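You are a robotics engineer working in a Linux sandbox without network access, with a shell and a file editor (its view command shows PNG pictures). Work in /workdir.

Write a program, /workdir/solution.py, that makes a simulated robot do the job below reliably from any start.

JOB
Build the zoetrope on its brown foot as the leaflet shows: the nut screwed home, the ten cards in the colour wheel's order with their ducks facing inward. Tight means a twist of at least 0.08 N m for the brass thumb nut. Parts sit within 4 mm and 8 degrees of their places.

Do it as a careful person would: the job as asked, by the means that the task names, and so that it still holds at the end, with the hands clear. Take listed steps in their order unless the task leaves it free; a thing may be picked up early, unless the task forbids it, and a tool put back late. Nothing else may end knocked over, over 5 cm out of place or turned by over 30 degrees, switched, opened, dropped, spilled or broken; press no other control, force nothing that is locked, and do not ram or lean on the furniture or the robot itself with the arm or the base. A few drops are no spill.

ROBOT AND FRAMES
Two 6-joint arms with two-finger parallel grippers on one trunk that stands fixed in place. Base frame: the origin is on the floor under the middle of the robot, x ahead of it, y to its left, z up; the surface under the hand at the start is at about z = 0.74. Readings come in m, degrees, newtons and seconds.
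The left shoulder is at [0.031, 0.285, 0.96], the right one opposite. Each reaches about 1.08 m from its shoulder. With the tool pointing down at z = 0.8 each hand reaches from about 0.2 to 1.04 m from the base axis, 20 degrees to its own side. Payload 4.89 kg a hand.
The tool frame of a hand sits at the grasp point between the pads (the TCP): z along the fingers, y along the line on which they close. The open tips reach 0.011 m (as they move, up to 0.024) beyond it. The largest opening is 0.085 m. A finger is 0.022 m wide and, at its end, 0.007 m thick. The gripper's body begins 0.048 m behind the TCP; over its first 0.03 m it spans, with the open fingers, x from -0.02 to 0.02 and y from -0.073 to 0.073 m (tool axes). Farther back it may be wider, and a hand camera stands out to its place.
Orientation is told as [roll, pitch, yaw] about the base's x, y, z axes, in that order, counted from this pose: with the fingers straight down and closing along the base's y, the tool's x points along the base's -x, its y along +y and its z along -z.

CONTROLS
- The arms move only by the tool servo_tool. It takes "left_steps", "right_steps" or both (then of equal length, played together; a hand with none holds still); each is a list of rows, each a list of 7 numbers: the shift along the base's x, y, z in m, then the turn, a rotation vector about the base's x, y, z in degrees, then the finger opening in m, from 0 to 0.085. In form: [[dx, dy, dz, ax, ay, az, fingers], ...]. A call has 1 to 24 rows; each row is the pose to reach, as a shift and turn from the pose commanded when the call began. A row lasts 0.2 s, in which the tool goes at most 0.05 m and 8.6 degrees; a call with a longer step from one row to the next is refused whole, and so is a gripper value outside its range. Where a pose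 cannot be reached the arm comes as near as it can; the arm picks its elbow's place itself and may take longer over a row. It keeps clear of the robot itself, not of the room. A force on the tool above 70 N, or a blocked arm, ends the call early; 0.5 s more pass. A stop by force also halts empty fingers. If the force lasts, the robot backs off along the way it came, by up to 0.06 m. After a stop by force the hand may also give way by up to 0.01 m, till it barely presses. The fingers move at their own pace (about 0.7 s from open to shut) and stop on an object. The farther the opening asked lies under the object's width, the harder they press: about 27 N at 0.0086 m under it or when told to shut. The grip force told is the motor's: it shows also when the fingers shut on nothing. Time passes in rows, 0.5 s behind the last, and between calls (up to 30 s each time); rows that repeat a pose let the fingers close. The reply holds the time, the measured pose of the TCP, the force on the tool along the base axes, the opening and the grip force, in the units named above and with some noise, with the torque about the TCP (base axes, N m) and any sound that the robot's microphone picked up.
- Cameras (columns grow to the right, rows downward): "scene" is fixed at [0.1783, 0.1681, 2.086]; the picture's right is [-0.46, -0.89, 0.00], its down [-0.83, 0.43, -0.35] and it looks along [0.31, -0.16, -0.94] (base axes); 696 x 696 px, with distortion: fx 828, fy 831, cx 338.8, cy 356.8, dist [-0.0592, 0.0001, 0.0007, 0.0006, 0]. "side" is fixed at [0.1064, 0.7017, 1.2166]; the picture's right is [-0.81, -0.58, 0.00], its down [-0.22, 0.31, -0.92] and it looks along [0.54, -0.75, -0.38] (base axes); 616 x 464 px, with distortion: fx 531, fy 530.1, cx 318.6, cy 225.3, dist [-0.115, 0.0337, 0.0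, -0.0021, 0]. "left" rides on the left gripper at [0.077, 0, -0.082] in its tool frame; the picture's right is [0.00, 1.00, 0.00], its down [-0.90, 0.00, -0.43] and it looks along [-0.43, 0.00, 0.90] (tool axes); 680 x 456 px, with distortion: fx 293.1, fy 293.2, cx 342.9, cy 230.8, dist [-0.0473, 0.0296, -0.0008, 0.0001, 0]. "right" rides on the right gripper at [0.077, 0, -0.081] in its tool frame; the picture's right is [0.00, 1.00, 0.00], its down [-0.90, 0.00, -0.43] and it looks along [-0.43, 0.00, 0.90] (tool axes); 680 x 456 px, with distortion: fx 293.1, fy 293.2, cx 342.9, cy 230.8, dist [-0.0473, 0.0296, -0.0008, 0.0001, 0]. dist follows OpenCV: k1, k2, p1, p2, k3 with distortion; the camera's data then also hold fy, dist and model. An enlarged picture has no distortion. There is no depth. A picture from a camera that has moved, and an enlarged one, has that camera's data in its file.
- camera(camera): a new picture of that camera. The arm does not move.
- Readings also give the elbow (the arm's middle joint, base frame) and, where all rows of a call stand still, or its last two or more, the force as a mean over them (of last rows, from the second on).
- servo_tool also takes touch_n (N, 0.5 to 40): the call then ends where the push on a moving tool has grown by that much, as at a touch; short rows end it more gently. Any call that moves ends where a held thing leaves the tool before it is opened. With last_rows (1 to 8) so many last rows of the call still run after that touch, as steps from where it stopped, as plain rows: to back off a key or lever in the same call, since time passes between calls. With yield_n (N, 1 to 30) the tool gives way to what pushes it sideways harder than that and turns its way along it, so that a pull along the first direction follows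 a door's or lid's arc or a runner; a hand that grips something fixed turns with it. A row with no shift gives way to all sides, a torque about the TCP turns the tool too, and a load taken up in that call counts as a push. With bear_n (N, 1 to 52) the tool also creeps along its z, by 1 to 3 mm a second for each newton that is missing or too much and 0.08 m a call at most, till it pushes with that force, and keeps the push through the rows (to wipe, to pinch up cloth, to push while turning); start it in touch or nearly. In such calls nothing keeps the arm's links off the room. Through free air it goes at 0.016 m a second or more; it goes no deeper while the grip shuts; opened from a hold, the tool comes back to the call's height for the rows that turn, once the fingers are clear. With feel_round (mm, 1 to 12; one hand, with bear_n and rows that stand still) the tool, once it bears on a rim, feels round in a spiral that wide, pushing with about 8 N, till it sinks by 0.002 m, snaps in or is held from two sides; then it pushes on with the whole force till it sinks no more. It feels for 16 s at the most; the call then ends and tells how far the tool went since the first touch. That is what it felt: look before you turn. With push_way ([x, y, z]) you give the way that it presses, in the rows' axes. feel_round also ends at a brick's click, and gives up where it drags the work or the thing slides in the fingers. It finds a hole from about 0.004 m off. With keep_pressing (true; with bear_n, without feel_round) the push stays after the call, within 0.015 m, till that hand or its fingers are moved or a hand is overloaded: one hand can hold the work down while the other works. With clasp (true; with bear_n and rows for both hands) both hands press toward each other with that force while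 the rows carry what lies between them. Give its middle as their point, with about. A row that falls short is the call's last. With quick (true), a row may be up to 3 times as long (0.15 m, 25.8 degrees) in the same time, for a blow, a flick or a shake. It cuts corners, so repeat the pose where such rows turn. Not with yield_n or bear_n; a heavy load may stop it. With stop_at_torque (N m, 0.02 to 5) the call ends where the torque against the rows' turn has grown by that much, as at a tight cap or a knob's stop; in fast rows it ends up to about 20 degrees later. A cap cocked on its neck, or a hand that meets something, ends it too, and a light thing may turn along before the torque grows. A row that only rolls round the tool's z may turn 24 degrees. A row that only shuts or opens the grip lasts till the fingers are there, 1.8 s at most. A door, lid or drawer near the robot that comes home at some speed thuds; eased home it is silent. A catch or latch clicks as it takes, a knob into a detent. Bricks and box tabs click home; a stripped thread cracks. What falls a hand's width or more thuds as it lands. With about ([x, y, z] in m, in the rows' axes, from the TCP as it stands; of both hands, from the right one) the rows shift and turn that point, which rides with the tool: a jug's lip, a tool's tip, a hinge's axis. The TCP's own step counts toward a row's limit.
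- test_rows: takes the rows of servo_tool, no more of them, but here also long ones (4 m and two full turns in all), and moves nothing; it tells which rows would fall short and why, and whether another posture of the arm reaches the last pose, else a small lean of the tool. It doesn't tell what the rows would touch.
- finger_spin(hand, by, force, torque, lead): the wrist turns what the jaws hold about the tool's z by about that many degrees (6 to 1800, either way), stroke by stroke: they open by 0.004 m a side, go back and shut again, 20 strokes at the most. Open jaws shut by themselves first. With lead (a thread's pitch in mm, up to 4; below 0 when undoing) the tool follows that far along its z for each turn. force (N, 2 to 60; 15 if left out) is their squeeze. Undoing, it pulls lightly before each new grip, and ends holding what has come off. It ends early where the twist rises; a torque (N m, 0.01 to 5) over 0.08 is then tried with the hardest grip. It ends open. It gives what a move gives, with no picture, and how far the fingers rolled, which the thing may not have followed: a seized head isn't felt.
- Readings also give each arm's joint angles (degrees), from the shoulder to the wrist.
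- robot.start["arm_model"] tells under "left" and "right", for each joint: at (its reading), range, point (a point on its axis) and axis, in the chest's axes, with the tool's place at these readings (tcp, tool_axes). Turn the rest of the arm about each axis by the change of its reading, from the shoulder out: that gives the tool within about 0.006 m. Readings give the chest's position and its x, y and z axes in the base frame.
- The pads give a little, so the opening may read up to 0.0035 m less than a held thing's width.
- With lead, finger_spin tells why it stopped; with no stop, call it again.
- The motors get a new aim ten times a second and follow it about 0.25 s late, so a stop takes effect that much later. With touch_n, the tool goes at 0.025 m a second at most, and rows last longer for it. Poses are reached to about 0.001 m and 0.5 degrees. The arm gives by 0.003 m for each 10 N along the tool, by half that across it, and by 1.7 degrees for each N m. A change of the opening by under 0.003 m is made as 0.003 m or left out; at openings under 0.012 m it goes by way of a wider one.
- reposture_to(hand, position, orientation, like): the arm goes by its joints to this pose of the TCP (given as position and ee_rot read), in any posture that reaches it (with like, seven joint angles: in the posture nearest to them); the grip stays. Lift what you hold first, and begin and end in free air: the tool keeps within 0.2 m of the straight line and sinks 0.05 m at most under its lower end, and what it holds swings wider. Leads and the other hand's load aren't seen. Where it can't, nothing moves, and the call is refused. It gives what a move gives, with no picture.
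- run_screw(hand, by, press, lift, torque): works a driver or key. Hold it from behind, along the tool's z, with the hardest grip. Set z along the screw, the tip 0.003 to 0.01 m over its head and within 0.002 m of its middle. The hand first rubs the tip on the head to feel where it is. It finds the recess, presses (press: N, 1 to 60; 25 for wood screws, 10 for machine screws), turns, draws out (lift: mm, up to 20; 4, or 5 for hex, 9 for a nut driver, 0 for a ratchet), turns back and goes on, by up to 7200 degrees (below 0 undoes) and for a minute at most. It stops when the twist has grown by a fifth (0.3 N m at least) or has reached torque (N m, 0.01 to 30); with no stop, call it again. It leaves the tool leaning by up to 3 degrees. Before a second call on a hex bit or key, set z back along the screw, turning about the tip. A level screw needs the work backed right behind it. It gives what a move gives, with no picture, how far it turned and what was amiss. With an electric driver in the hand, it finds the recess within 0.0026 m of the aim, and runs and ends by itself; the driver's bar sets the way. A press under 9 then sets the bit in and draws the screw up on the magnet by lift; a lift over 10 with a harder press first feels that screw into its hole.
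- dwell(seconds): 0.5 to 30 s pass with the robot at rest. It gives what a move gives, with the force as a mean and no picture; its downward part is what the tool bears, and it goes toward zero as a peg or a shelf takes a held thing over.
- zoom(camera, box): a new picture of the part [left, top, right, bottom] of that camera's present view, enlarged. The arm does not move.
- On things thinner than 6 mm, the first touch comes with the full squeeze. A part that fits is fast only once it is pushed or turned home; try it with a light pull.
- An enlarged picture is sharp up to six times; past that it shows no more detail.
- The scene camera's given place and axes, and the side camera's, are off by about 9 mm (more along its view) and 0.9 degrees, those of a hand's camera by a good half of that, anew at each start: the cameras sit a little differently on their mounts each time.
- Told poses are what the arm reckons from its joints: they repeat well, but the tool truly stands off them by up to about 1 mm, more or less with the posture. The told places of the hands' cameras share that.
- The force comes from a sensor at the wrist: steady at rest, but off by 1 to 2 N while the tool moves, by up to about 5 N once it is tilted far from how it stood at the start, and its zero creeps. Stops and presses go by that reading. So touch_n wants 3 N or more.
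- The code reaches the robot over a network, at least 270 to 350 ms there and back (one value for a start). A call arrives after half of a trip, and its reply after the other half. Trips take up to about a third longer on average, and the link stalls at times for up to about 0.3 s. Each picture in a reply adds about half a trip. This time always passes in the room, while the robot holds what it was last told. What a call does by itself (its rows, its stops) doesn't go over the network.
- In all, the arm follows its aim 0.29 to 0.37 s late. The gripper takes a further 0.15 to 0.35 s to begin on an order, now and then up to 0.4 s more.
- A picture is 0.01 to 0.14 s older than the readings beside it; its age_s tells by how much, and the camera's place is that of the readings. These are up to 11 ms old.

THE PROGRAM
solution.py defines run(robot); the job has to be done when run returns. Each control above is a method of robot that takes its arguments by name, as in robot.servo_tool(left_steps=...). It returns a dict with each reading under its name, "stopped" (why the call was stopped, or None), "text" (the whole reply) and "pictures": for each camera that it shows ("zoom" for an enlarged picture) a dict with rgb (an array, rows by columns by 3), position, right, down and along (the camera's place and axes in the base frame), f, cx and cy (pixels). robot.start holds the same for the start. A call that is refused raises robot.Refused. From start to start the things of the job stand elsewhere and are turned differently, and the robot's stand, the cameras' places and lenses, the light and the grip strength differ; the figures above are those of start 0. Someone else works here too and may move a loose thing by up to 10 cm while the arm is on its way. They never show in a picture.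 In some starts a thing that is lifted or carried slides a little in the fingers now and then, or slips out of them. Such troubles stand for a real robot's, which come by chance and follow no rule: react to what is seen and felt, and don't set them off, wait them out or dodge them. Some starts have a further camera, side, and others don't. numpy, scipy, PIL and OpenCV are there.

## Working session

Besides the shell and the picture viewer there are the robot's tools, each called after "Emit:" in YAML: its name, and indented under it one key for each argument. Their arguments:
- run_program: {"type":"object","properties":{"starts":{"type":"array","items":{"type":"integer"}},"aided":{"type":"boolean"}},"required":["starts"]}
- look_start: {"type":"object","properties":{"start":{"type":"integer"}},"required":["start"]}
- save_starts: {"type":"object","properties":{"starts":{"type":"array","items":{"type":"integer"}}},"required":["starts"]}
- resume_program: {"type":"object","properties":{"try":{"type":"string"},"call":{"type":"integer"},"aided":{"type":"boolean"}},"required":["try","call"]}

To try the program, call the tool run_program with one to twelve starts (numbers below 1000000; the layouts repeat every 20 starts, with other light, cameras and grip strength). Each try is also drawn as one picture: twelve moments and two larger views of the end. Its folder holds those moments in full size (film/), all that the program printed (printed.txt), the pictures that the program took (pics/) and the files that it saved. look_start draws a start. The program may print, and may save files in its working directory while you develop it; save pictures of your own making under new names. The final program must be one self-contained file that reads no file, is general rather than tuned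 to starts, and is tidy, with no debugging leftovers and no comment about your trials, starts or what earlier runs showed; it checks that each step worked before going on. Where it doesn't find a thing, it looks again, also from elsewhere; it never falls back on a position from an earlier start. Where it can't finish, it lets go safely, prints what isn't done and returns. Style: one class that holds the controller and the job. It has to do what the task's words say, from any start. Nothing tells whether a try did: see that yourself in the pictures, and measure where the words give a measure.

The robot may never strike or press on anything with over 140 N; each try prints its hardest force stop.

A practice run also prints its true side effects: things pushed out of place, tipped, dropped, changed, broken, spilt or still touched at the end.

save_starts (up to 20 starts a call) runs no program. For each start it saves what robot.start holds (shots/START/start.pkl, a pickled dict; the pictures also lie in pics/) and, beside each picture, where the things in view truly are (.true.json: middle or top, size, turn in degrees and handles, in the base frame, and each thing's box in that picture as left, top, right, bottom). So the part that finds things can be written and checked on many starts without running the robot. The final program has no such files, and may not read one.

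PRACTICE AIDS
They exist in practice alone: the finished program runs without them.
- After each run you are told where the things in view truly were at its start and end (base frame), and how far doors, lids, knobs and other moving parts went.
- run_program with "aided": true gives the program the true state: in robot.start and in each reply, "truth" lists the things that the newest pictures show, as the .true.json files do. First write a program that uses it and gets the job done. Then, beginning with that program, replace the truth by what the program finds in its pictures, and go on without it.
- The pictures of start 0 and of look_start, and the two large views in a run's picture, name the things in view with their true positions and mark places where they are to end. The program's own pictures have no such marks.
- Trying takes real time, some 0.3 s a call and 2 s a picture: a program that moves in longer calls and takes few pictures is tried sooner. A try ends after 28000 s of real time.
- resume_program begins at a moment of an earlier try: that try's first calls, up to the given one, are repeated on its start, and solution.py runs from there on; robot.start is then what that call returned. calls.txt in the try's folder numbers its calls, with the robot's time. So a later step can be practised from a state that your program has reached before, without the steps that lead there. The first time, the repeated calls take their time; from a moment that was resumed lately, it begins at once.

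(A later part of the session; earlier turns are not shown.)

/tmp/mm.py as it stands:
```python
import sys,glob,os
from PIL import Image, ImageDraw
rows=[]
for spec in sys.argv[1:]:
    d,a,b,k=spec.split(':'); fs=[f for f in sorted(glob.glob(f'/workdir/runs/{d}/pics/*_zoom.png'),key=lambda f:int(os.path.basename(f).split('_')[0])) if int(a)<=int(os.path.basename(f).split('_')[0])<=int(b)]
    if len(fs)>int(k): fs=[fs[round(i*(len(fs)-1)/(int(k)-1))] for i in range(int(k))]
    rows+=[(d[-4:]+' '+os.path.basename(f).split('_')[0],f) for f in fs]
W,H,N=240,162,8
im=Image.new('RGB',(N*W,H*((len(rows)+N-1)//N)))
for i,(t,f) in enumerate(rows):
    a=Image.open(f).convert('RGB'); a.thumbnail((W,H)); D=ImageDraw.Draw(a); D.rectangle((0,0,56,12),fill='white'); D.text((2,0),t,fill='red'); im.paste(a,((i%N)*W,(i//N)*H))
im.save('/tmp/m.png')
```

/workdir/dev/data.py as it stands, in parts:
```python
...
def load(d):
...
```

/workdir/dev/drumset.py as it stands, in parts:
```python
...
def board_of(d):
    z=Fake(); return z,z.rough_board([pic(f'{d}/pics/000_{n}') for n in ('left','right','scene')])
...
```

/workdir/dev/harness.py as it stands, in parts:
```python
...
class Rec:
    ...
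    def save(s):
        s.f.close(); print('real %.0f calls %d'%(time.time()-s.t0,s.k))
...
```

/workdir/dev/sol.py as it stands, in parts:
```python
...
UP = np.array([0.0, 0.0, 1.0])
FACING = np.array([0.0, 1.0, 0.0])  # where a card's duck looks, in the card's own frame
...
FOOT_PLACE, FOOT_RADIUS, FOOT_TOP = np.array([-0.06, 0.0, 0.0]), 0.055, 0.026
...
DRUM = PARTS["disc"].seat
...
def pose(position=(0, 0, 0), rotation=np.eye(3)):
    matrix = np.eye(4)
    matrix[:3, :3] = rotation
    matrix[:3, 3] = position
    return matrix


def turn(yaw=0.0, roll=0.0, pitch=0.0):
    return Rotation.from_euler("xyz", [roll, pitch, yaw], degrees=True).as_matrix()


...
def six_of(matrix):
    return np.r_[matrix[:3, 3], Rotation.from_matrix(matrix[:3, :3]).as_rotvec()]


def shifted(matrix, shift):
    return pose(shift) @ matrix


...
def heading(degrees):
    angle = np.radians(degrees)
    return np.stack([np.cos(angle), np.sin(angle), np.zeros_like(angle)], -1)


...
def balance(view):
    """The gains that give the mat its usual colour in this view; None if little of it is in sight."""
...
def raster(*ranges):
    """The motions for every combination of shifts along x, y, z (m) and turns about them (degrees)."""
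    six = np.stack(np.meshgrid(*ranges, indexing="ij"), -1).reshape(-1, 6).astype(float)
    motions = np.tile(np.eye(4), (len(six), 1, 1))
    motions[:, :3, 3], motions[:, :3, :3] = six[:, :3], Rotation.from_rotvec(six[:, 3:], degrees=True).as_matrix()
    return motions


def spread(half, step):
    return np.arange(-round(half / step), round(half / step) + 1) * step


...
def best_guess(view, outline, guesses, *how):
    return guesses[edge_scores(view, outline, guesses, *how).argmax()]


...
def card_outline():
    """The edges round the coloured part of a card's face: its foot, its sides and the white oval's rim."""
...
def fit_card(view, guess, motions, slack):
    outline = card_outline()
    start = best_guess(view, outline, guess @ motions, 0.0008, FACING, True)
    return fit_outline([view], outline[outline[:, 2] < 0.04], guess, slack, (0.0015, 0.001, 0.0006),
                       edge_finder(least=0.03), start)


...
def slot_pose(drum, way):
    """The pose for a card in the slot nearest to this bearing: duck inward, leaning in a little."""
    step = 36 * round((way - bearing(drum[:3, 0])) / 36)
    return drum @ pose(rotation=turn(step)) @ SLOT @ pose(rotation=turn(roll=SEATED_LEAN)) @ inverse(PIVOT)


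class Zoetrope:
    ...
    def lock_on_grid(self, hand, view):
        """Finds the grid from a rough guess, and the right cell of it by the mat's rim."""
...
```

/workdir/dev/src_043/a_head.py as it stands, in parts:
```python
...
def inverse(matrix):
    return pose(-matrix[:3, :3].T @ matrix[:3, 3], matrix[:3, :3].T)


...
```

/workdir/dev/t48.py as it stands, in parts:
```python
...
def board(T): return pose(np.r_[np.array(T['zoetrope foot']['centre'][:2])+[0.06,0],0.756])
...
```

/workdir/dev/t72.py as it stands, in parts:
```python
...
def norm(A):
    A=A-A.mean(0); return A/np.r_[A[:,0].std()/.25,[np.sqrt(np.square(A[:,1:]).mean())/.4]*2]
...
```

View /tmp/m.png

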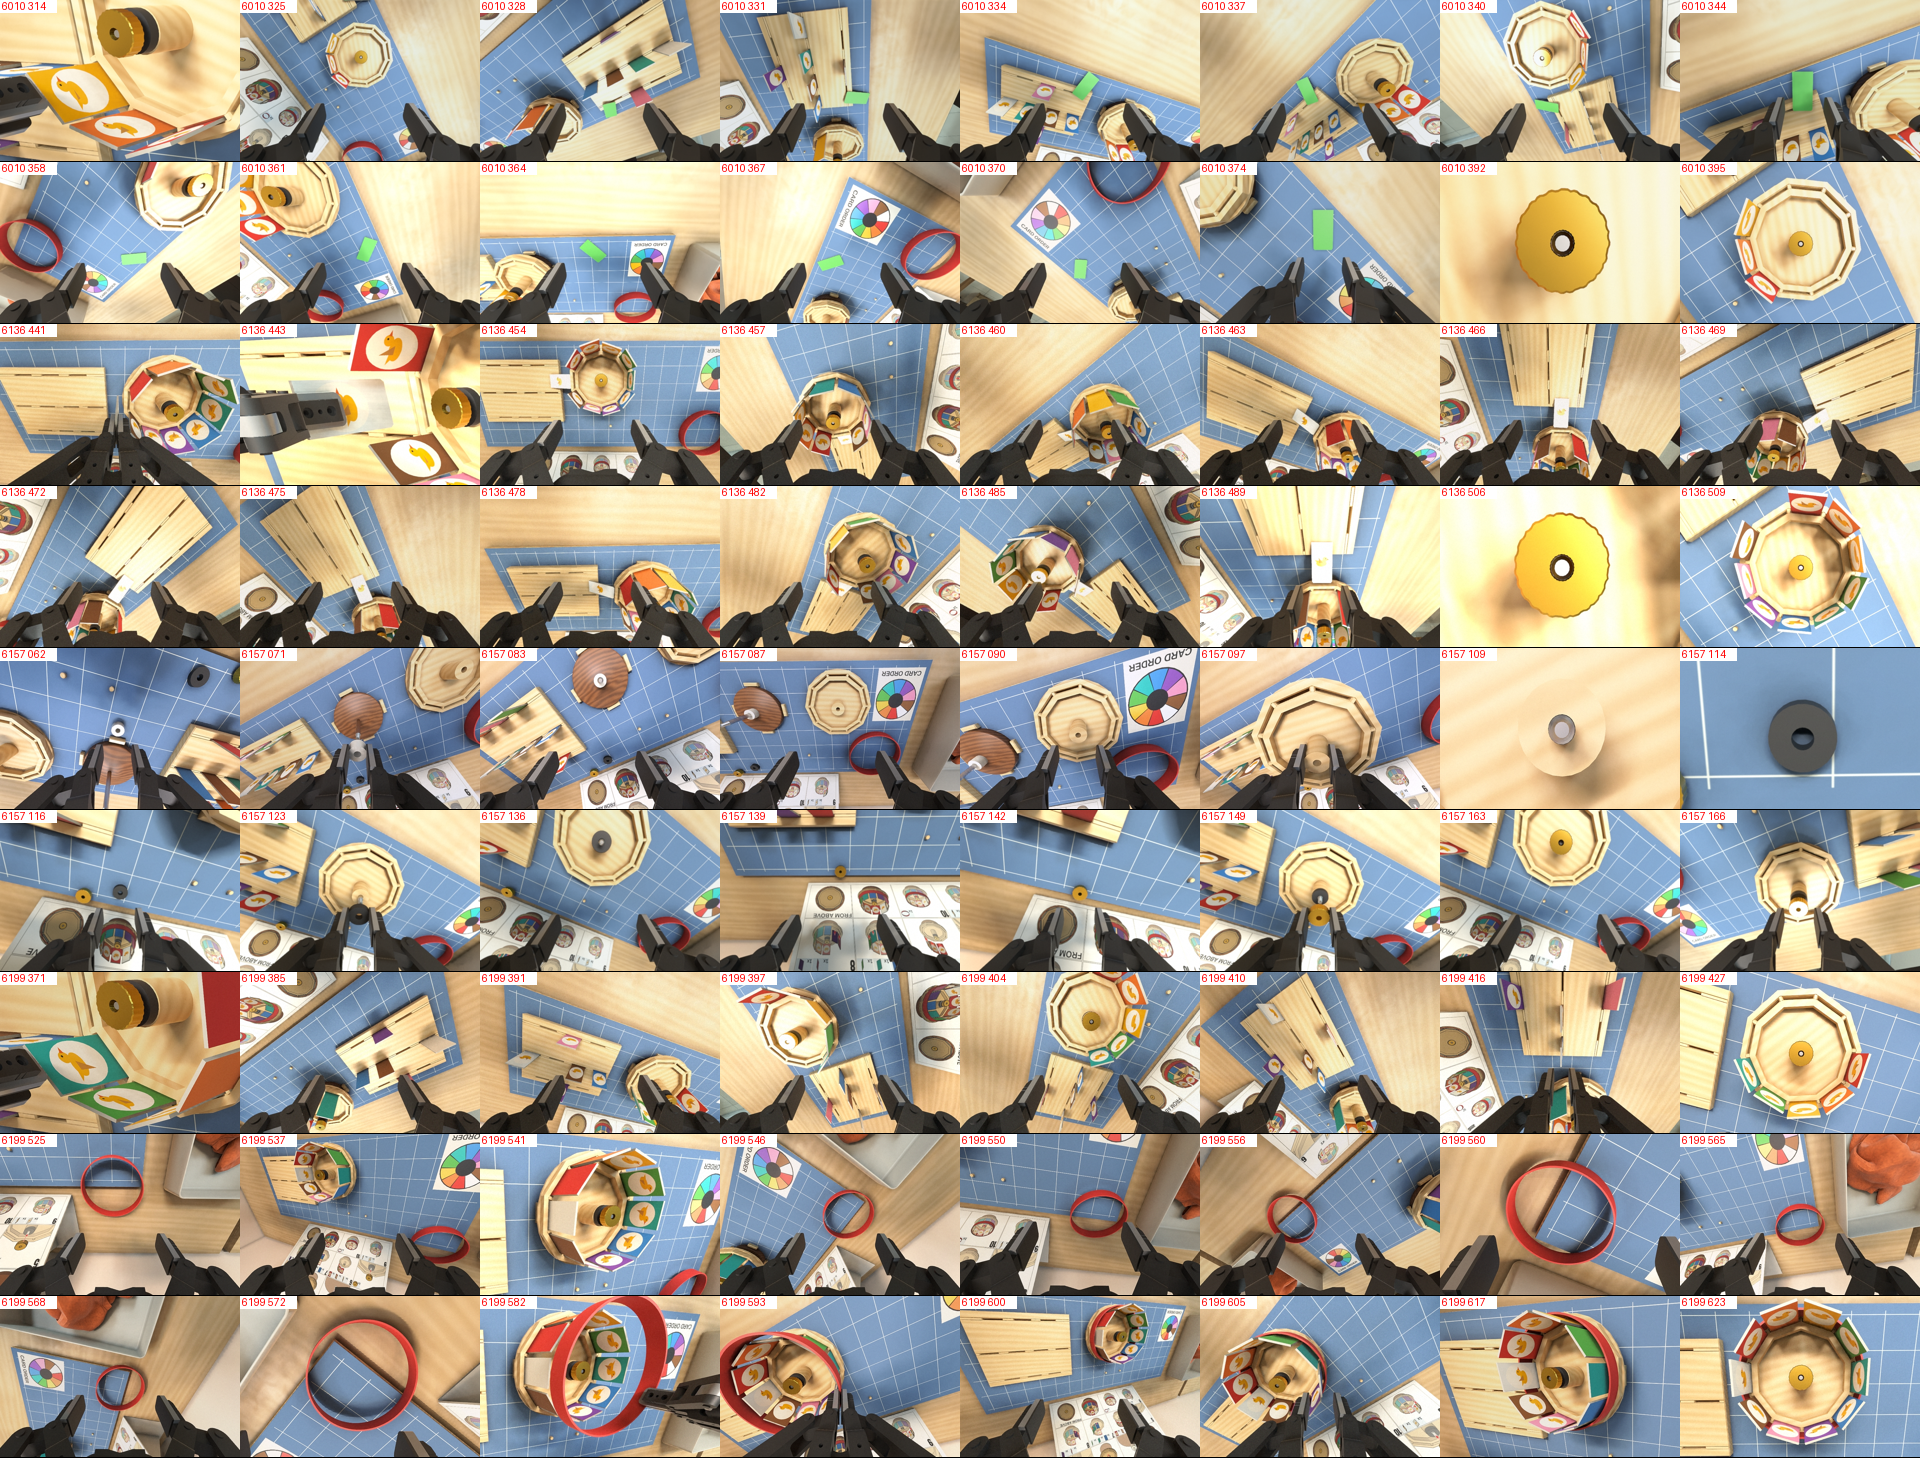

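```bash
cd /workdir/dev; python3 /tmp/mm.py 044_start6157:160:300:24 044_start6136:425:455:8; sed -n 150,245p ../runs/044_start6157/calls.txt | awk '{printf "%s:%s:%s ", $1,$2,substr($4,1,1)}'; echo; sed -n 385,425p ../runs/044_start6136/calls.txt | awk '{printf "%s:%s:%s ", $1,$2,substr($4,1,1)}'; sed -n 346,456p src/c_job.py
```

```text
150:322.3:s 151:328.2:s 152:330.0:s 153:332.6:s 154:334.1:s 155:336.1:s 156:337.6:s 157:339.2:s 158:340.8:s 159:342.4:s 160:343.9:s 161:345.5:s 162:347.0:s 163:348.6:s 164:350.1:s 165:351.7:s 166:353.2:s 167:355.4:s 168:356.6:s 169:358.1:s 170:359.8:s 171:361.4:s 172:363.0:s 173:364.6:s 174:366.5:s 175:372.6:s 176:374.6:s 177:378.2:s 178:379.8:s 179:381.5:s 180:389.6:s 181:391.9:s 182:395.4:s 183:397.0:s 184:398.7:s 185:402.9:s 186:404.6:s 187:406.6:s 188:408.3:s 189:409.9:s 190:411.4:s 191:412.9:s 192:414.5:s 193:416.1:s 194:417.6:s 195:419.2:s 196:420.8:s 197:422.3:s 198:423.9:s 199:425.4:s 200:427.6:s 201:428.8:s 202:430.3:s 203:431.9:s 204:433.4:s 205:435.2:s 206:443.0:s 207:445.2:s 208:448.7:s 209:450.3:s 210:451.9:s 211:453.7:s 212:461.8:s 213:464.0:s 214:467.6:s 215:469.1:s 216:471.2:s 217:477.9:s 218:479.7:s 219:482.6:s 220:484.3:s 221:485.9:s 222:487.5:s 223:489.1:s 224:490.8:s 225:492.3:s 226:493.9:s 227:495.5:s 228:497.0:s 229:498.6:s 230:500.1:s 231:501.8:s 232:503.3:s 233:504.9:s 234:507.1:s 235:508.4:s 236:510.0:s 237:512.2:s 238:512.5:z 239:513.0:z 240:518.4:s 241:518.8:z 242:519.3:z 243:523.0:s 244:523.3:z 245:523.9:z 
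385:791.4:s 386:791.8:z 387:795.4:s 388:795.7:z 389:798.9:s 390:800.7:s 391:802.5:s 392:807.1:s 393:807.5:z 394:808.0:z 395:808.6:z 396:811.3:s 397:812.8:s 398:814.3:s 399:817.4:s 400:819.2:s 401:820.9:s 402:821.2:z 403:823.5:s 404:826.6:s 405:827.1:z 406:827.6:z 407:832.4:s 408:832.8:z 409:833.3:z 410:836.9:s 411:837.2:z 412:837.7:z 413:841.4:s 414:841.7:z 415:842.2:z 416:845.9:s 417:846.2:z 418:846.7:z 419:850.4:s 420:850.7:z 421:851.2:z 422:860.6:s 423:860.9:z 424:861.4:z 425:865.1:s     def put_on_spindle(self, hand, name):
        """Lowers a held part down the spindle and lets go of it there, unless it is lost on the way."""
        def underside():
            return self.carried(hand)[2, 3]

        def go_to(height, step, **options):
            self.move(hand, shifted(self.tool(hand), (height - underside()) * UP), step=step, **options)

        lowest = THREAD_START if name == "nut" else PARTS[name].seat
        passed = THREAD_START + 0.0025 if name == "nut" else SHOULDER - 0.004
        for _ in range(4):
            tool = self.level_goal(hand, self.axis + (TIP + 0.02) * UP) @ inverse(self.held[hand])
            self.travel(hand, tool, tool[2, 3], settle=2)
            if not self.holds(hand, name):
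                break
            self.measure_held(hand, name)
            goal = pose(self.axis + (TIP + 0.002) * UP, turn(bearing(self.carried(hand)[:3, 0])))
            if self.bring(hand, self.held[hand], goal, touch_n=4):
                go_to(max(lowest - 0.001, SHOULDER - 0.007), 0.0015, touch_n=4)
                if underside() > passed and self.holds(hand, name):
                    self.play(hand, [self.tool(hand)] * 3, bear_n=5, feel_round=2, push_way=[0, 0, -1])
                    self.say(hand, 'felt %.1f' % (underside() * 1000))  #DBG
            if not self.holds(hand, name):
                break
            if underside() < passed:
                palm = apply(self.tool(hand), [0, 0, -0.044])[2]
                go_to(max(lowest + 0.0005, underside() + TIP - palm), 0.004, touch_n=4)
                self.say(hand, 'lowered %.1f' % (underside() * 1000))  #DBG
                break
            go_to(TIP + 0.02, 0.01)
        else:
            self.lay_down(hand)
        self.set_fingers(hand, opening_for(name))
        self.move(hand, self.rise(hand, TIP + 0.04), step=0.02, settle=0)

    def height_on_spindle(self, hand, name):
        """How high a part's underside is on the spindle, or None if it is not on it."""
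        part = PARTS[name]
        view, near, _ = self.view_spindle(hand)
        guess = pose(self.axis + part.seat * UP)
        if name == "disc":
            place, _, share = fit_disc(view, disc_on_axis(view, self.axis), [0.002, 0.002, 0.006, 1, 1, 20])
        else:
            rim, heights = circle(part.radius, part.wall[1]), np.arange(-0.002, TIP + 0.002 - part.seat, 0.001)
            start = best_guess(near, rim, guess @ raster(0, 0, heights, 0, 0, 0), 0.0006)
            place, _, share = fit_outline([near], rim, start, [0.001, 0.001, 0.004, 0.1, 0.1, 1e-3], (0.001, 0.0008),
                                          edge_finder())
            face = project(near, apply(place, circle(0.7 * part.radius, part.height)[:, :3]))
            share *= likeness(sample(near.rgb, face[None], 0.0), name).mean() > 0.25
        self.say(hand, 'on spindle', name, (place[:3, 3] * 1000).round(1), 'tilt %.1f share %.2f' % (tilt_of(place), share))  #DBG
        return place[2, 3] if share > (0.6 if name in ("bead", "washer") else 0.3) else None

    def mount_part(self, name):
        """Puts a part on the spindle, again if it is lost or caught; returns the hand that did it."""
        caught, self.last_place = None, [*self.likely[name], self.axis][0]
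        for _ in range(16):
            hand, caught = self.pick(name, caught), None
            if hand is None:
                continue
            self.put_on_spindle(hand, name)
            height = self.height_on_spindle(hand, name)
            if height is not None and height < (THREAD_START if name == "nut" else PARTS[name].seat) + 0.0035:
                return hand
            caught = None if height is None else pose(self.axis + height * UP)
        raise RuntimeError(f"the {name} could not be mounted")

    def roll(self, hand, degrees, **options):
        """Turns the tool about its own axis."""
        here, count = self.tool(hand), int(abs(degrees) / (12 if options else 22)) + 1
        path = [here @ pose(rotation=turn(angle)) for angle in np.linspace(0, degrees, count + 1)[1:]]
        return self.play(hand, path, **options)

    def tighten(self, hand, zero):
        """Turns the gripped nut on in small steps, bearing down so that the foot stays; True once it is tight."""
        twists = [0.0] * 3
        while len(twists) < 40 and (len(twists) < 14 or np.mean(twists[-6:]) > 0.03):
            self.play(hand, [self.tool(hand) @ pose(rotation=turn(1.7))] * 3, bear_n=8)
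            twists.append(self.state[hand + "_ft_torque"][2] - zero)
            if np.mean(twists[-3:]) > NUT_TORQUE or twists[-1] > 1.6 * NUT_TORQUE:
                self.say(hand, 'tight', np.round(twists[3:], 2))  #DBG
                return True
        self.say(hand, 'not tight', np.round(twists[3:], 2))  #DBG
        return False

    def screw_nut(self, hand):
        """Turns the nut down stroke by stroke until it resists, then tightens it."""
        first = np.clip(-self.posture(hand, tool_pose(self.axis))[1], -35, 35) + STROKE / 2
        grip = tool_pose(self.axis + (THREAD_START + 0.002 + tip_reach(0)) * UP, first)
        self.opening[hand] = 0.036
        self.travel(hand, shifted(grip, 0.02 * UP), grip[2, 3] + 0.02, settle=2)
        self.look(hand)
        resists = tight = False
        for stroke in range(24):
            self.bring(hand, np.eye(4), grip, 0.0 if stroke else 0.006, 0.0007)
            zero = self.state[hand + "_ft_torque"][2]
            self.set_fingers(hand, 0.0)
            gripped = self.holds(hand, "nut")
            if gripped and resists:
                tight, resists = self.tighten(hand, zero), False
            elif gripped:
                resists = self.roll(hand, STROKE, bear_n=5, stop_at_torque=0.06)
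            self.set_fingers(hand, 0.036)
            if tight or not gripped:
                break
            self.roll(hand, tool_angles(self.tool(hand))[0] - first)
        self.move(hand, self.rise(hand, TIP + 0.045), step=0.02, settle=0)
        height = self.height_on_spindle(hand, "nut")
        if not tight or height is None or height > PARTS["nut"].seat + 0.0035:
            raise RuntimeError("the nut could not be screwed home")

    # ------------------------------------------------------------ cards
```

View /tmp/m.png

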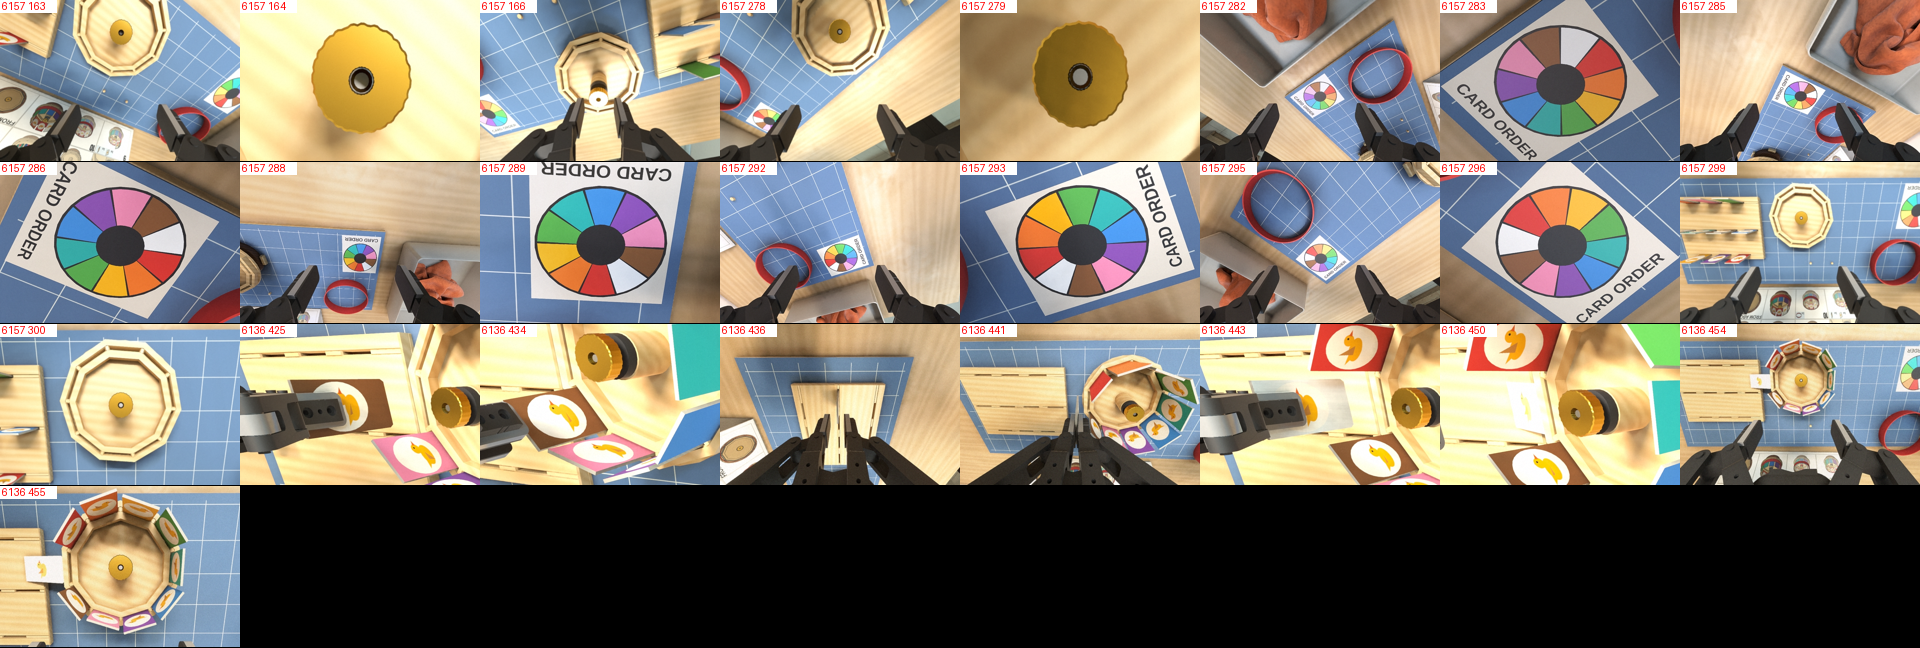

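```bash
cd /workdir/runs/044_start6136; ls pics | grep png | sed -n '/^42/p;/^43/p;/^44/p;/^45/p' | tr '\n' ' '; python3 -c "
from PIL import Image
ims=[Image.open(f'pics/{n}_zoom.png').convert('RGB') for n in (424,425,442,443)]
im=Image.new('RGB',(2*684,2*460))
for i,a in enumerate(ims): im.paste(a,((i%2)*684,(i//2)*460))
im.save('/tmp/m.png')
"; cd /workdir/dev; grep -n "def fit_card" -A26 src/a_parts.py | cut -d- -f2- | head -80; grep -n "def card_outline" -A22 src/a_parts.py
```

```text
423_zoom.png 424_zoom.png 425_zoom.png 434_zoom.png 436_zoom.png 441_zoom.png 442_zoom.png 443_zoom.png 450_zoom.png 454_zoom.png 455_zoom.png 457_zoom.png 458_zoom.png 243:def fit_card(view, guess, motions, slack):
    outline = card_outline()
    start = best_guess(view, outline, guess @ motions, 0.0008, FACING, True)
    return fit_outline([view], outline[outline[:, 2] < 0.04], guess, slack, (0.0015, 0.001, 0.0006),
                       edge_finder(least=0.03), start)


250:def fit_card_edge(view, guess):
    """Corrects the plane of a card that the camera sees edge on against the mat."""
    x, y = -CARD_WIDTH / 2, CARD_THICKNESS / 2 + 0.0002
    outline = np.vstack([segment((x, y, 0.03), (x, y, 0.004), 0.001), segment((x, -y, 0.004), (x, -y, 0.03), 0.001)])
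    return fit_outline([view], outline, guess, [1e-5, 0.001, 1e-5, 0.01, 0.01, 0.01], (0.002, 0.001, 0.0008),
                       edge_finder(lambda rgb: -blueness(rgb), 0.03))


def card_colour(view, place, heights):
    """Redness and blueness of a card's face at these heights on it, or None if they are not in sight."""
    points = [[x, CARD_THICKNESS / 2, z] for x in np.linspace(-0.014, 0.014, 9) for z in heights]
    pixels = project(view, apply(place, points))[None]
    colours = sample(view.rgb, pixels)[in_sight(view, pixels)]
    return np.array(tones(np.median(colours, 0))[1:]) if len(colours) > 5 else None


def colour_miss(tone, colour, palest):
    """How far redness and blueness lie from a card's colour, which the light may have paled or deepened."""
    known = np.array(COLOURS[colour][0])
    share = np.clip(tone @ known / (known @ known + 1e-6), palest, 2.5)
    return np.linalg.norm(tone - share[..., None] * known, axis=-1)


def cards_in_drum(view, axis):
    """For each slot's bearing, how surely a view down the axis shows a card in it (above 0), and its outward lean.

    A card tells by its edges, and by hiding the outer half of the rim.
232:def card_outline():
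233-    """The edges round the coloured part of a card's face: its foot, its sides and the white oval's rim."""
234-    x, y, angles = CARD_WIDTH / 2, CARD_THICKNESS / 2, np.radians(np.arange(190, 351, 8))
235-    oval = np.c_[0.0165 * np.cos(angles), np.full(len(angles), y), 0.0418 + 0.0225 * np.sin(angles)]
236-    along = np.gradient(oval, axis=0)
237-    return np.vstack([segment((-x, y, 0.003), (-x, y, CARD_HEIGHT), 0.002),
238-                      segment((x, y, CARD_HEIGHT), (x, y, 0.003), 0.002),
239-                      segment((x - 0.003, y, 0), (0.003 - x, y, 0), 0.001),
240-                      np.hstack([oval, along / np.linalg.norm(along, axis=1, keepdims=True)])])
241-
242-
243-def fit_card(view, guess, motions, slack):
244-    outline = card_outline()
245-    start = best_guess(view, outline, guess @ motions, 0.0008, FACING, True)
246-    return fit_outline([view], outline[outline[:, 2] < 0.04], guess, slack, (0.0015, 0.001, 0.0006),
247-                       edge_finder(least=0.03), start)
248-
249-
250-def fit_card_edge(view, guess):
251-    """Corrects the plane of a card that the camera sees edge on against the mat."""
252-    x, y = -CARD_WIDTH / 2, CARD_THICKNESS / 2 + 0.0002
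253-    outline = np.vstack([segment((x, y, 0.03), (x, y, 0.004), 0.001), segment((x, -y, 0.004), (x, -y, 0.03), 0.001)])
254-    return fit_outline([view], outline, guess, [1e-5, 0.001, 1e-5, 0.01, 0.01, 0.01], (0.002, 0.001, 0.0008),
```

View /tmp/m.png

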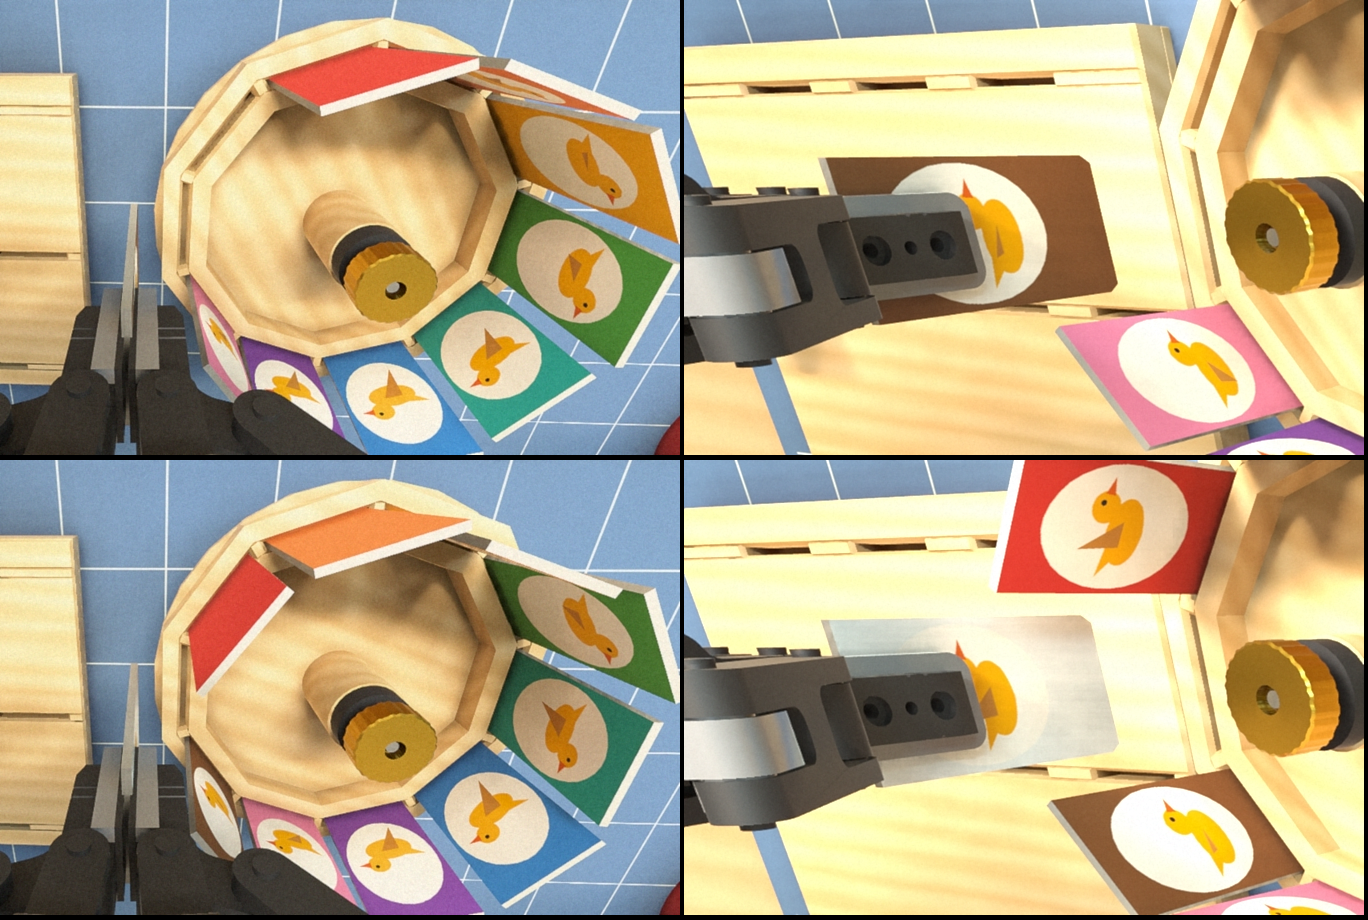

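```bash
cd /workdir/dev; grep -n "def fit_outline" -A45 src/a_head.py | cut -d- -f2-; grep -n "def edge_finder" -A28 src/a_head.py | cut -d- -f2-; cat > t84.py <<'EOF'
from drumset import *
import os
def metas(d):
    return {int(os.path.basename(f).split('_')[0]):json.load(open(f)) for f in glob.glob(d+'/pics/*_zoom.json')}
if __name__=='__main__':
    M=metas('/workdir/runs/044_start6136')
    for n in sorted(M):
        if 250<n<300 or 420<n<452: print(n,M[n]['position'],M[n]['along'],M[n]['f'])
EOF
python3 t84.py
```

```text
225:def fit_outline(views, outline, guess, slack, reaches, finder, start=None):
    """Refines a thing's pose so that its outline meets the pictures.

    slack holds the expected errors of the guess along and about its own axes (m, degrees).
    Returns the pose, how many points agree with it, and their share of those in sight.
    """
    slack = np.r_[slack[:3], np.radians(slack[3:])]
    change = np.zeros(6) if start is None else six_of(inverse(guess) @ start) / slack
    for reach in reaches:
        placement = guess @ motion(change * slack)
        matches = [match_outline(view, outline(view, placement) if callable(outline) else outline,
                                 placement, reach, finder) for view in views]
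        matches = [m for m in matches if m is not None]
        if sum(len(m.points) for m in matches) < 12:
            return guess, 0, 0.0
        noise = np.concatenate([np.maximum(0.3, 0.15 * reach * m.scale) for m in matches])

        def misses(trial):
            there = guess @ motion(trial * slack)
            return np.concatenate([((project(m.view, apply(there, m.points)) - m.pixels) * m.across).sum(1)
                                   for m in matches]) / noise

        for _ in range(6):
            error = misses(change)
            slopes = np.stack([(misses(change + 1e-3 * axis) - error) / 1e-3 for axis in np.eye(6)], 1)
            weighted = slopes.T * (0.25 / (1 + error ** 2) ** 1.5)
            change = change - np.linalg.solve(weighted @ slopes + np.eye(6), weighted @ error + change)
    agree = int((np.abs(misses(change)) < 2).sum())
    return guess @ motion(change * slack), agree, agree / sum(m.looked for m in matches)


def best_of(fits):
    return max(fits, key=lambda fit: fit[2])
251 [0.5351, 0.428, 1.0111] [0.1707, -0.3964, -0.9021] 1148.1
253 [0.7134, 0.3994, 1.0109] [-0.2775, -0.3254, -0.904] 287.6
254 [0.7134, 0.3994, 1.0109] [-0.2775, -0.3254, -0.904] 1148.1
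256 [0.6182, -0.0702, 1.0569] [0.2387, 0.0, -0.9711] 287.6
257 [0.6182, -0.0702, 1.057] [0.2387, 0.0, -0.9711] 540.3
259 [0.7305, -0.3162, 0.9536] [0.0054, 0.4276, -0.9039] 287.6
265 [0.6026, 0.1362, 1.0893] [0.4352, -0.3102, -0.8452] 287.6
268 [0.5457, -0.1483, 0.9796] [0.4367, -0.022, -0.8994] 287.6
269 [0.5457, -0.1483, 0.9797] [0.4367, -0.022, -0.8994] 458.6
270 [0.6024, 0.1364, 1.0894] [0.4352, -0.3101, -0.8453] 1116.7
281 [0.6025, 0.1363, 1.0894] [0.4352, -0.3102, -0.8453] 1306.4
283 [0.5788, -0.436, 0.951] [0.0098, 0.4345, -0.9006] 287.6
288 [0.544, -0.1453, 0.981] [0.4341, -0.0337, -0.9003] 287.6
289 [0.544, -0.1453, 0.981] [0.4341, -0.0337, -0.9003] 461.9
290 [0.6025, 0.1365, 1.0894] [0.4352, -0.3102, -0.8452] 1110.5
423 [0.5444, -0.1458, 0.9802] [0.435, -0.0304, -0.8999] 287.6
424 [0.5444, -0.1458, 0.9802] [0.435, -0.0304, -0.8999] 461.9
425 [0.6025, 0.1364, 1.0894] [0.4352, -0.3102, -0.8452] 1106.6
434 [0.6025, 0.1364, 1.0894] [0.4352, -0.3102, -0.8453] 1307.7
436 [0.6553, -0.466, 0.9521] [0.003, 0.4321, -0.9018] 287.6
441 [0.5444, -0.1445, 0.9803] [0.4313, -0.0381, -0.9014] 287.6
442 [0.5444, -0.1444, 0.9804] [0.4313, -0.0381, -0.9014] 460.2
443 [0.6025, 0.1364, 1.0894] [0.4352, -0.3102, -0.8452] 1110.5
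450 [0.6025, 0.1364, 1.0894] [0.4352, -0.3102, -0.8452] 1264.4
```

```bash
cd /workdir/dev; sed -n 180,224p src/a_head.py; grep -n "def slot_pose" -A6 src/*.py; cat > t85.py <<'EOF'
from t84 import *
import pickle
out=[]
for d in sorted(glob.glob('/workdir/runs/0[34]*_start*')):
    if int(d.split('/')[-1][:3]) not in (32,38,39,44): continue
    M=metas(d); z,board=board_of(d); cur=None; k=0
    for n in sorted(M):
        J=M[n]
        if n-1 in M and 420<M[n-1]['f']<500 and 1000<J['f']<1250 and J['position'][2]>1.06:
            ws=[m for m in M if m<n and M[m]['f']<330 and np.linalg.norm(np.subtract(M[m]['position'],J['position']))<.002]
            if not ws: continue
            w=max(ws)
            if cur!=w:
                wide=pic(f'{d}/pics/{w:03d}_zoom'); z.board['r']=board; wide.pose=wide.tool=inverse(board)@wide.told
                wide.hidden=np.zeros(wide.rgb.shape[:2],np.float32); wide.hidden[300:]=1
                g=balance(wide); wide.rgb*=g; ok=z.lock_on_grid('r',wide); cur=w
            if ok: out.append((d,n,inverse(z.board['r']),g)); k+=1
    print(d[14:],k,end='; ',flush=True)
pickle.dump(out,open('/tmp/helds.pkl','wb'))
EOF
time python3 t85.py
```

```text
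def blueness(rgb):
    return (rgb[..., 2] - rgb[..., 0]) / (rgb[..., 2] + rgb[..., 0] + 20)


def find_lines(profile, offsets, scale):
    """Where a thin bright line on blue crosses each profile, and whether one does."""
    flank = np.maximum(3.0, 0.0016 * scale)[:, None]
    left, middle, right = profile(offsets - flank), profile(offsets), profile(offsets + flank)
    on_mat = (blueness(left) > 0.07) & (blueness(right) > 0.07) & (np.abs(left - right).max(-1) < 25)
    strength = np.nan_to_num(np.where(on_mat, middle[..., 0] - np.maximum(left[..., 0], right[..., 0]), 0))
    found = offsets[np.arange(len(offsets)), strength.argmax(1)]
    for _ in range(2):
        near = found[:, None] + np.linspace(-1, 1, 15) * flank
        red = np.nan_to_num(profile(near)[..., 0])
        red -= np.maximum(red[:, :1], red[:, -1:])
        red = np.clip(red - 0.15 * red.max(1, keepdims=True), 0, None) + 1e-6
        found = (red * near).sum(1) / red.sum(1)
    return found, strength.max(1) > 10


def match_outline(view, outline, placement, reach, finder):
    """Pairs outline points with image features that lie within reach, across the outline."""
    points = apply(placement, outline[:, :3])
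    pixels = project(view, points)
    seen = in_sight(view, pixels[None])[0]
    outline, points, pixels = outline[seen], points[seen], pixels[seen]
    if not len(points):
        return None
    along = project(view, points + 1e-4 * outline[:, 3:6] @ placement[:3, :3].T) - pixels
    along /= np.linalg.norm(along, axis=1, keepdims=True) + 1e-12
    across = along[:, ::-1] * [-1, 1]
    scale = view.f / ((points - view.pose[:3, 3]) @ view.pose[:3, 2])

    def profile(offsets):
        line = pixels[:, None] + offsets[..., None] * across[:, None]
        return sum(sample(view.rgb, line + k * along[:, None]) for k in (-1.5, 0, 1.5)) / 3

    span = np.maximum(reach * scale, 2.0)
    found, good = finder(profile, span[:, None] * np.linspace(-1, 1, 41), scale)
    return SimpleNamespace(view=view, points=outline[good, :3], across=across[good], scale=scale[good],
                           pixels=(pixels + found[:, None] * across)[good], looked=len(points))


src/b_robot.py:136:def slot_pose(drum, way):
src/b_robot.py-137-    """The pose for a card in the slot nearest to this bearing: duck inward, leaning in a little."""
src/b_robot.py-138-    step = 36 * round((way - bearing(drum[:3, 0])) / 36)
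src/b_robot.py-139-    return drum @ pose(rotation=turn(step)) @ SLOT @ pose(rotation=turn(roll=SEATED_LEAN)) @ inverse(PIVOT)
src/b_robot.py-140-
src/b_robot.py-141-
src/b_robot.py-142-class Zoetrope:
032_start3003 0; 032_start3018 10; 032_start3025 8; 032_start3044 10; 032_start3067 10; 032_start3090 10; 038_start5000 9; 038_start5021 9; 038_start5042 10; 038_start5063 10; 038_start5084 10; 038_start5105 10; 038_start5126 10; 038_start5147 10; 038_start5168 10; 038_start5189 0; 039_start5210 0; 039_start5231 2; 039_start5252 10; 039_start5273 10; 039_start5294 10; 039_start5315 10; 039_start5336 10; 039_start5357 0; 039_start5378 10; 039_start5399 8; 044_start6010 10; 044_start6031 0; 044_start6052 10; 044_start6073 10; 044_start6094 10; 044_start6115 10; 044_start6136 11; 044_start6157 10; 044_start6178 10; 044_start6199 10; 
real	0m48.797s
user	0m48.280s
sys	0m0.403s
```

```bash
cd /workdir/dev; grep -n "def edge_finder" -A28 src/*.py | cut -d- -f3-; cat > t86.py <<'EOF'
from t84 import *
import pickle
H=pickle.load(open('/tmp/helds.pkl','rb'))
def held_view(e):
    d,n,B,g=e; v=pic(f'{d}/pics/{n:03d}_zoom'); v.rgb*=g; v.pose=B@v.told
    guess=shifted(slot_pose(pose(FOOT_PLACE+DRUM*UP,turn(-90)),-90),0.028*UP+0.02*heading(-90))
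    return v,guess
motions = raster(spread(0.008, 0.001), 0, np.arange(-0.028, 0.01, 0.001), 0, spread(12, 2), 0)
def dev(guess,place): return (six_of(inverse(guess) @ place) * [1e3, 1e3, 1e3, 57.3, 57.3, 57.3])[[0,2,4]].round(1)
if __name__=='__main__':
  for i,e in enumerate(H):
    if not (i+1==len(H) or H[i+1][0]!=e[0] or '6136' in e[0]): continue
    v,guess=held_view(e)
    start=best_guess(v,card_outline(),guess@motions,0.0008,FACING,True)
    place,_,share=fit_card(v,guess,motions,[0.005, 0.0002, 0.02, 0.2, 8, 0.2])
    print(i,e[0][14:],e[1],dev(guess,start),dev(guess,place),round(share,2))
EOF
time python3 t86.py
```

```text
src/a_parts.py:104:def edge_finder(measure=None, least=0.06):
    """Finds the step in each profile: any change of colour, or a fall of the measure from inside to outside."""
    def finder(profile, offsets, _scale):
        inside, outside = profile(offsets - 1), profile(offsets + 1)
        if measure is None:
            step = np.linalg.norm(np.log((inside + 30) / (outside + 30)), axis=-1)
        else:
            step = measure(inside) - measure(outside)
        step = np.nan_to_num(step)
        rows = np.arange(len(step))
        best = (step * np.exp(-0.5 * np.linspace(-1, 1, step.shape[1]) ** 2)).argmax(1)
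        weight = np.clip(step - 0.6 * step[rows, best, None], 0, None) + 1e-9
        weight *= np.abs(offsets - offsets[rows, best, None]) < 2.5
        good = (step[rows, best] > least) & (best > 0) & (best < step.shape[1] - 1)
        return (weight * offsets).sum(1) / weight.sum(1), good
    return finder


def brightness(rgb):
    return np.log(rgb.mean(-1) + 30)


def redness(rgb):
    return np.log((rgb[..., 0] + 20) / (rgb[..., 1] + 20))


def reversed_outline(outline):
    return outline * [1, 1, 1, -1, -1, -1]

9 032_start3018 690 [0. 1. 0.] [-0.4  0.5 -0.1] 0.78
17 032_start3025 461 [2. 0. 0.] [ 2.2 -0.5 -0.2] 0.78
27 032_start3044 425 [ 1. -1.  0.] [ 0.5 -1.   0.1] 0.82
37 032_start3067 446 [0. 2. 0.] [0.2 1.7 0.1] 0.83
47 032_start3090 424 [0. 3. 0.] [ 0.6  2.6 -0.6] 0.67
56 038_start5000 439 [ 1. -2.  0.] [ 0.9 -1.9 -0.6] 0.62
65 038_start5021 440 [0. 2. 0.] [-0.4  1.4  0.6] 0.67
75 038_start5042 452 [-1. -2.  0.] [-1.3 -1.6  0.1] 0.76
85 038_start5063 454 [ 1. -2.  0.] [ 0.6 -1.6 -0.2] 0.77
95 038_start5084 561 [2. 0. 0.] [ 1.9  0.3 -0.4] 0.82
105 038_start5105 637 [-1.  0.  0.] [-0.6 -0.4 -0.1] 0.77
115 038_start5126 443 [0. 0. 0.] [0.4 0.2 0.1] 0.79
125 038_start5147 445 [0. 2. 0.] [0.1 1.8 0.3] 0.59
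135 038_start5168 432 [-3.  1.  0.] [-3.5  0.8  0.6] 0.8
137 039_start5231 357 [ 1. -2.  0.] [ 1.  -2.2  0.4] 0.89
147 039_start5252 430 [0. 1. 0.] [0.2 0.9 0.4] 0.77
157 039_start5273 578 [0. 0. 0.] [ 0.3  0.4 -0.4] 0.82
167 039_start5294 436 [1. 0. 0.] [ 1.  -0.1  0.2] 0.8
177 039_start5315 571 [1. 1. 0.] [0.9 1.1 0.1] 0.8
187 039_start5336 437 [-3.  0.  0.] [-2.7  0.1  0.2] 0.86
197 039_start5378 450 [ 2. -2.  0.] [ 1.1 -2.3  0.8] 0.78
205 039_start5399 438 [3. 0. 0.] [ 2.8 -0.5 -0.4] 0.78
215 044_start6010 512 [-1.  0.  0.] [-0.8 -0.3  0. ] 0.78
225 044_start6052 431 [-1. -1.  0.] [-0.6 -0.8  0.1] 0.8
235 044_start6073 458 [ 0. -1.  0.] [-0.5 -1.4  0.2] 0.77
245 044_start6094 433 [1. 0. 0.] [ 1.2 -0.3 -0. ] 0.78
255 044_start6115 440 [0. 0. 0.] [-0.7 -0.1  0.4] 0.78
256 044_start6136 270 [ 4.  1. -2.] [2.5 0.6 0.1] 0.71
257 044_start6136 290 [0. 0. 0.] [ 0.2 -0.3 -0.4] 0.91
258 044_start6136 311 [0. 1. 0.] [-0.1  0.3  0.3] 0.72
259 044_start6136 331 [-1.  1.  0.] [-0.5  0.6 -0.4] 0.77
260 044_start6136 351 [-1.  1.  0.] [-1.3  0.9 -0.2] 0.71
261 044_start6136 369 [1. 0. 0.] [ 1.5 -0.2 -0.3] 0.84
262 044_start6136 387 [1. 0. 0.] [ 0.9  0.1 -0.7] 0.79
263 044_start6136 406 [0. 1. 0.] [-0.2  0.9  0.4] 0.7
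264 044_start6136 425 [0. 0. 0.] [ 0.2 -0.   0. ] 0.8
265 044_start6136 443 [ -5. -25.   0.] [ -5.6 -24.9   0.1] 0.6
266 044_start6136 516 [ -5. -25.   0.] [ -5.6 -24.7   0. ] 0.56
276 044_start6157 489 [3. 2. 0.] [ 2.7  2.2 -0.1] 0.67
286 044_start6178 439 [ 1. -1.  0.] [ 0.7 -0.8  0. ] 0.8
296 044_start6199 508 [1. 0. 0.] [ 0.5 -0.1 -0.2] 0.75
real	0m15.411s
user	0m14.210s
sys	0m1.872s
```

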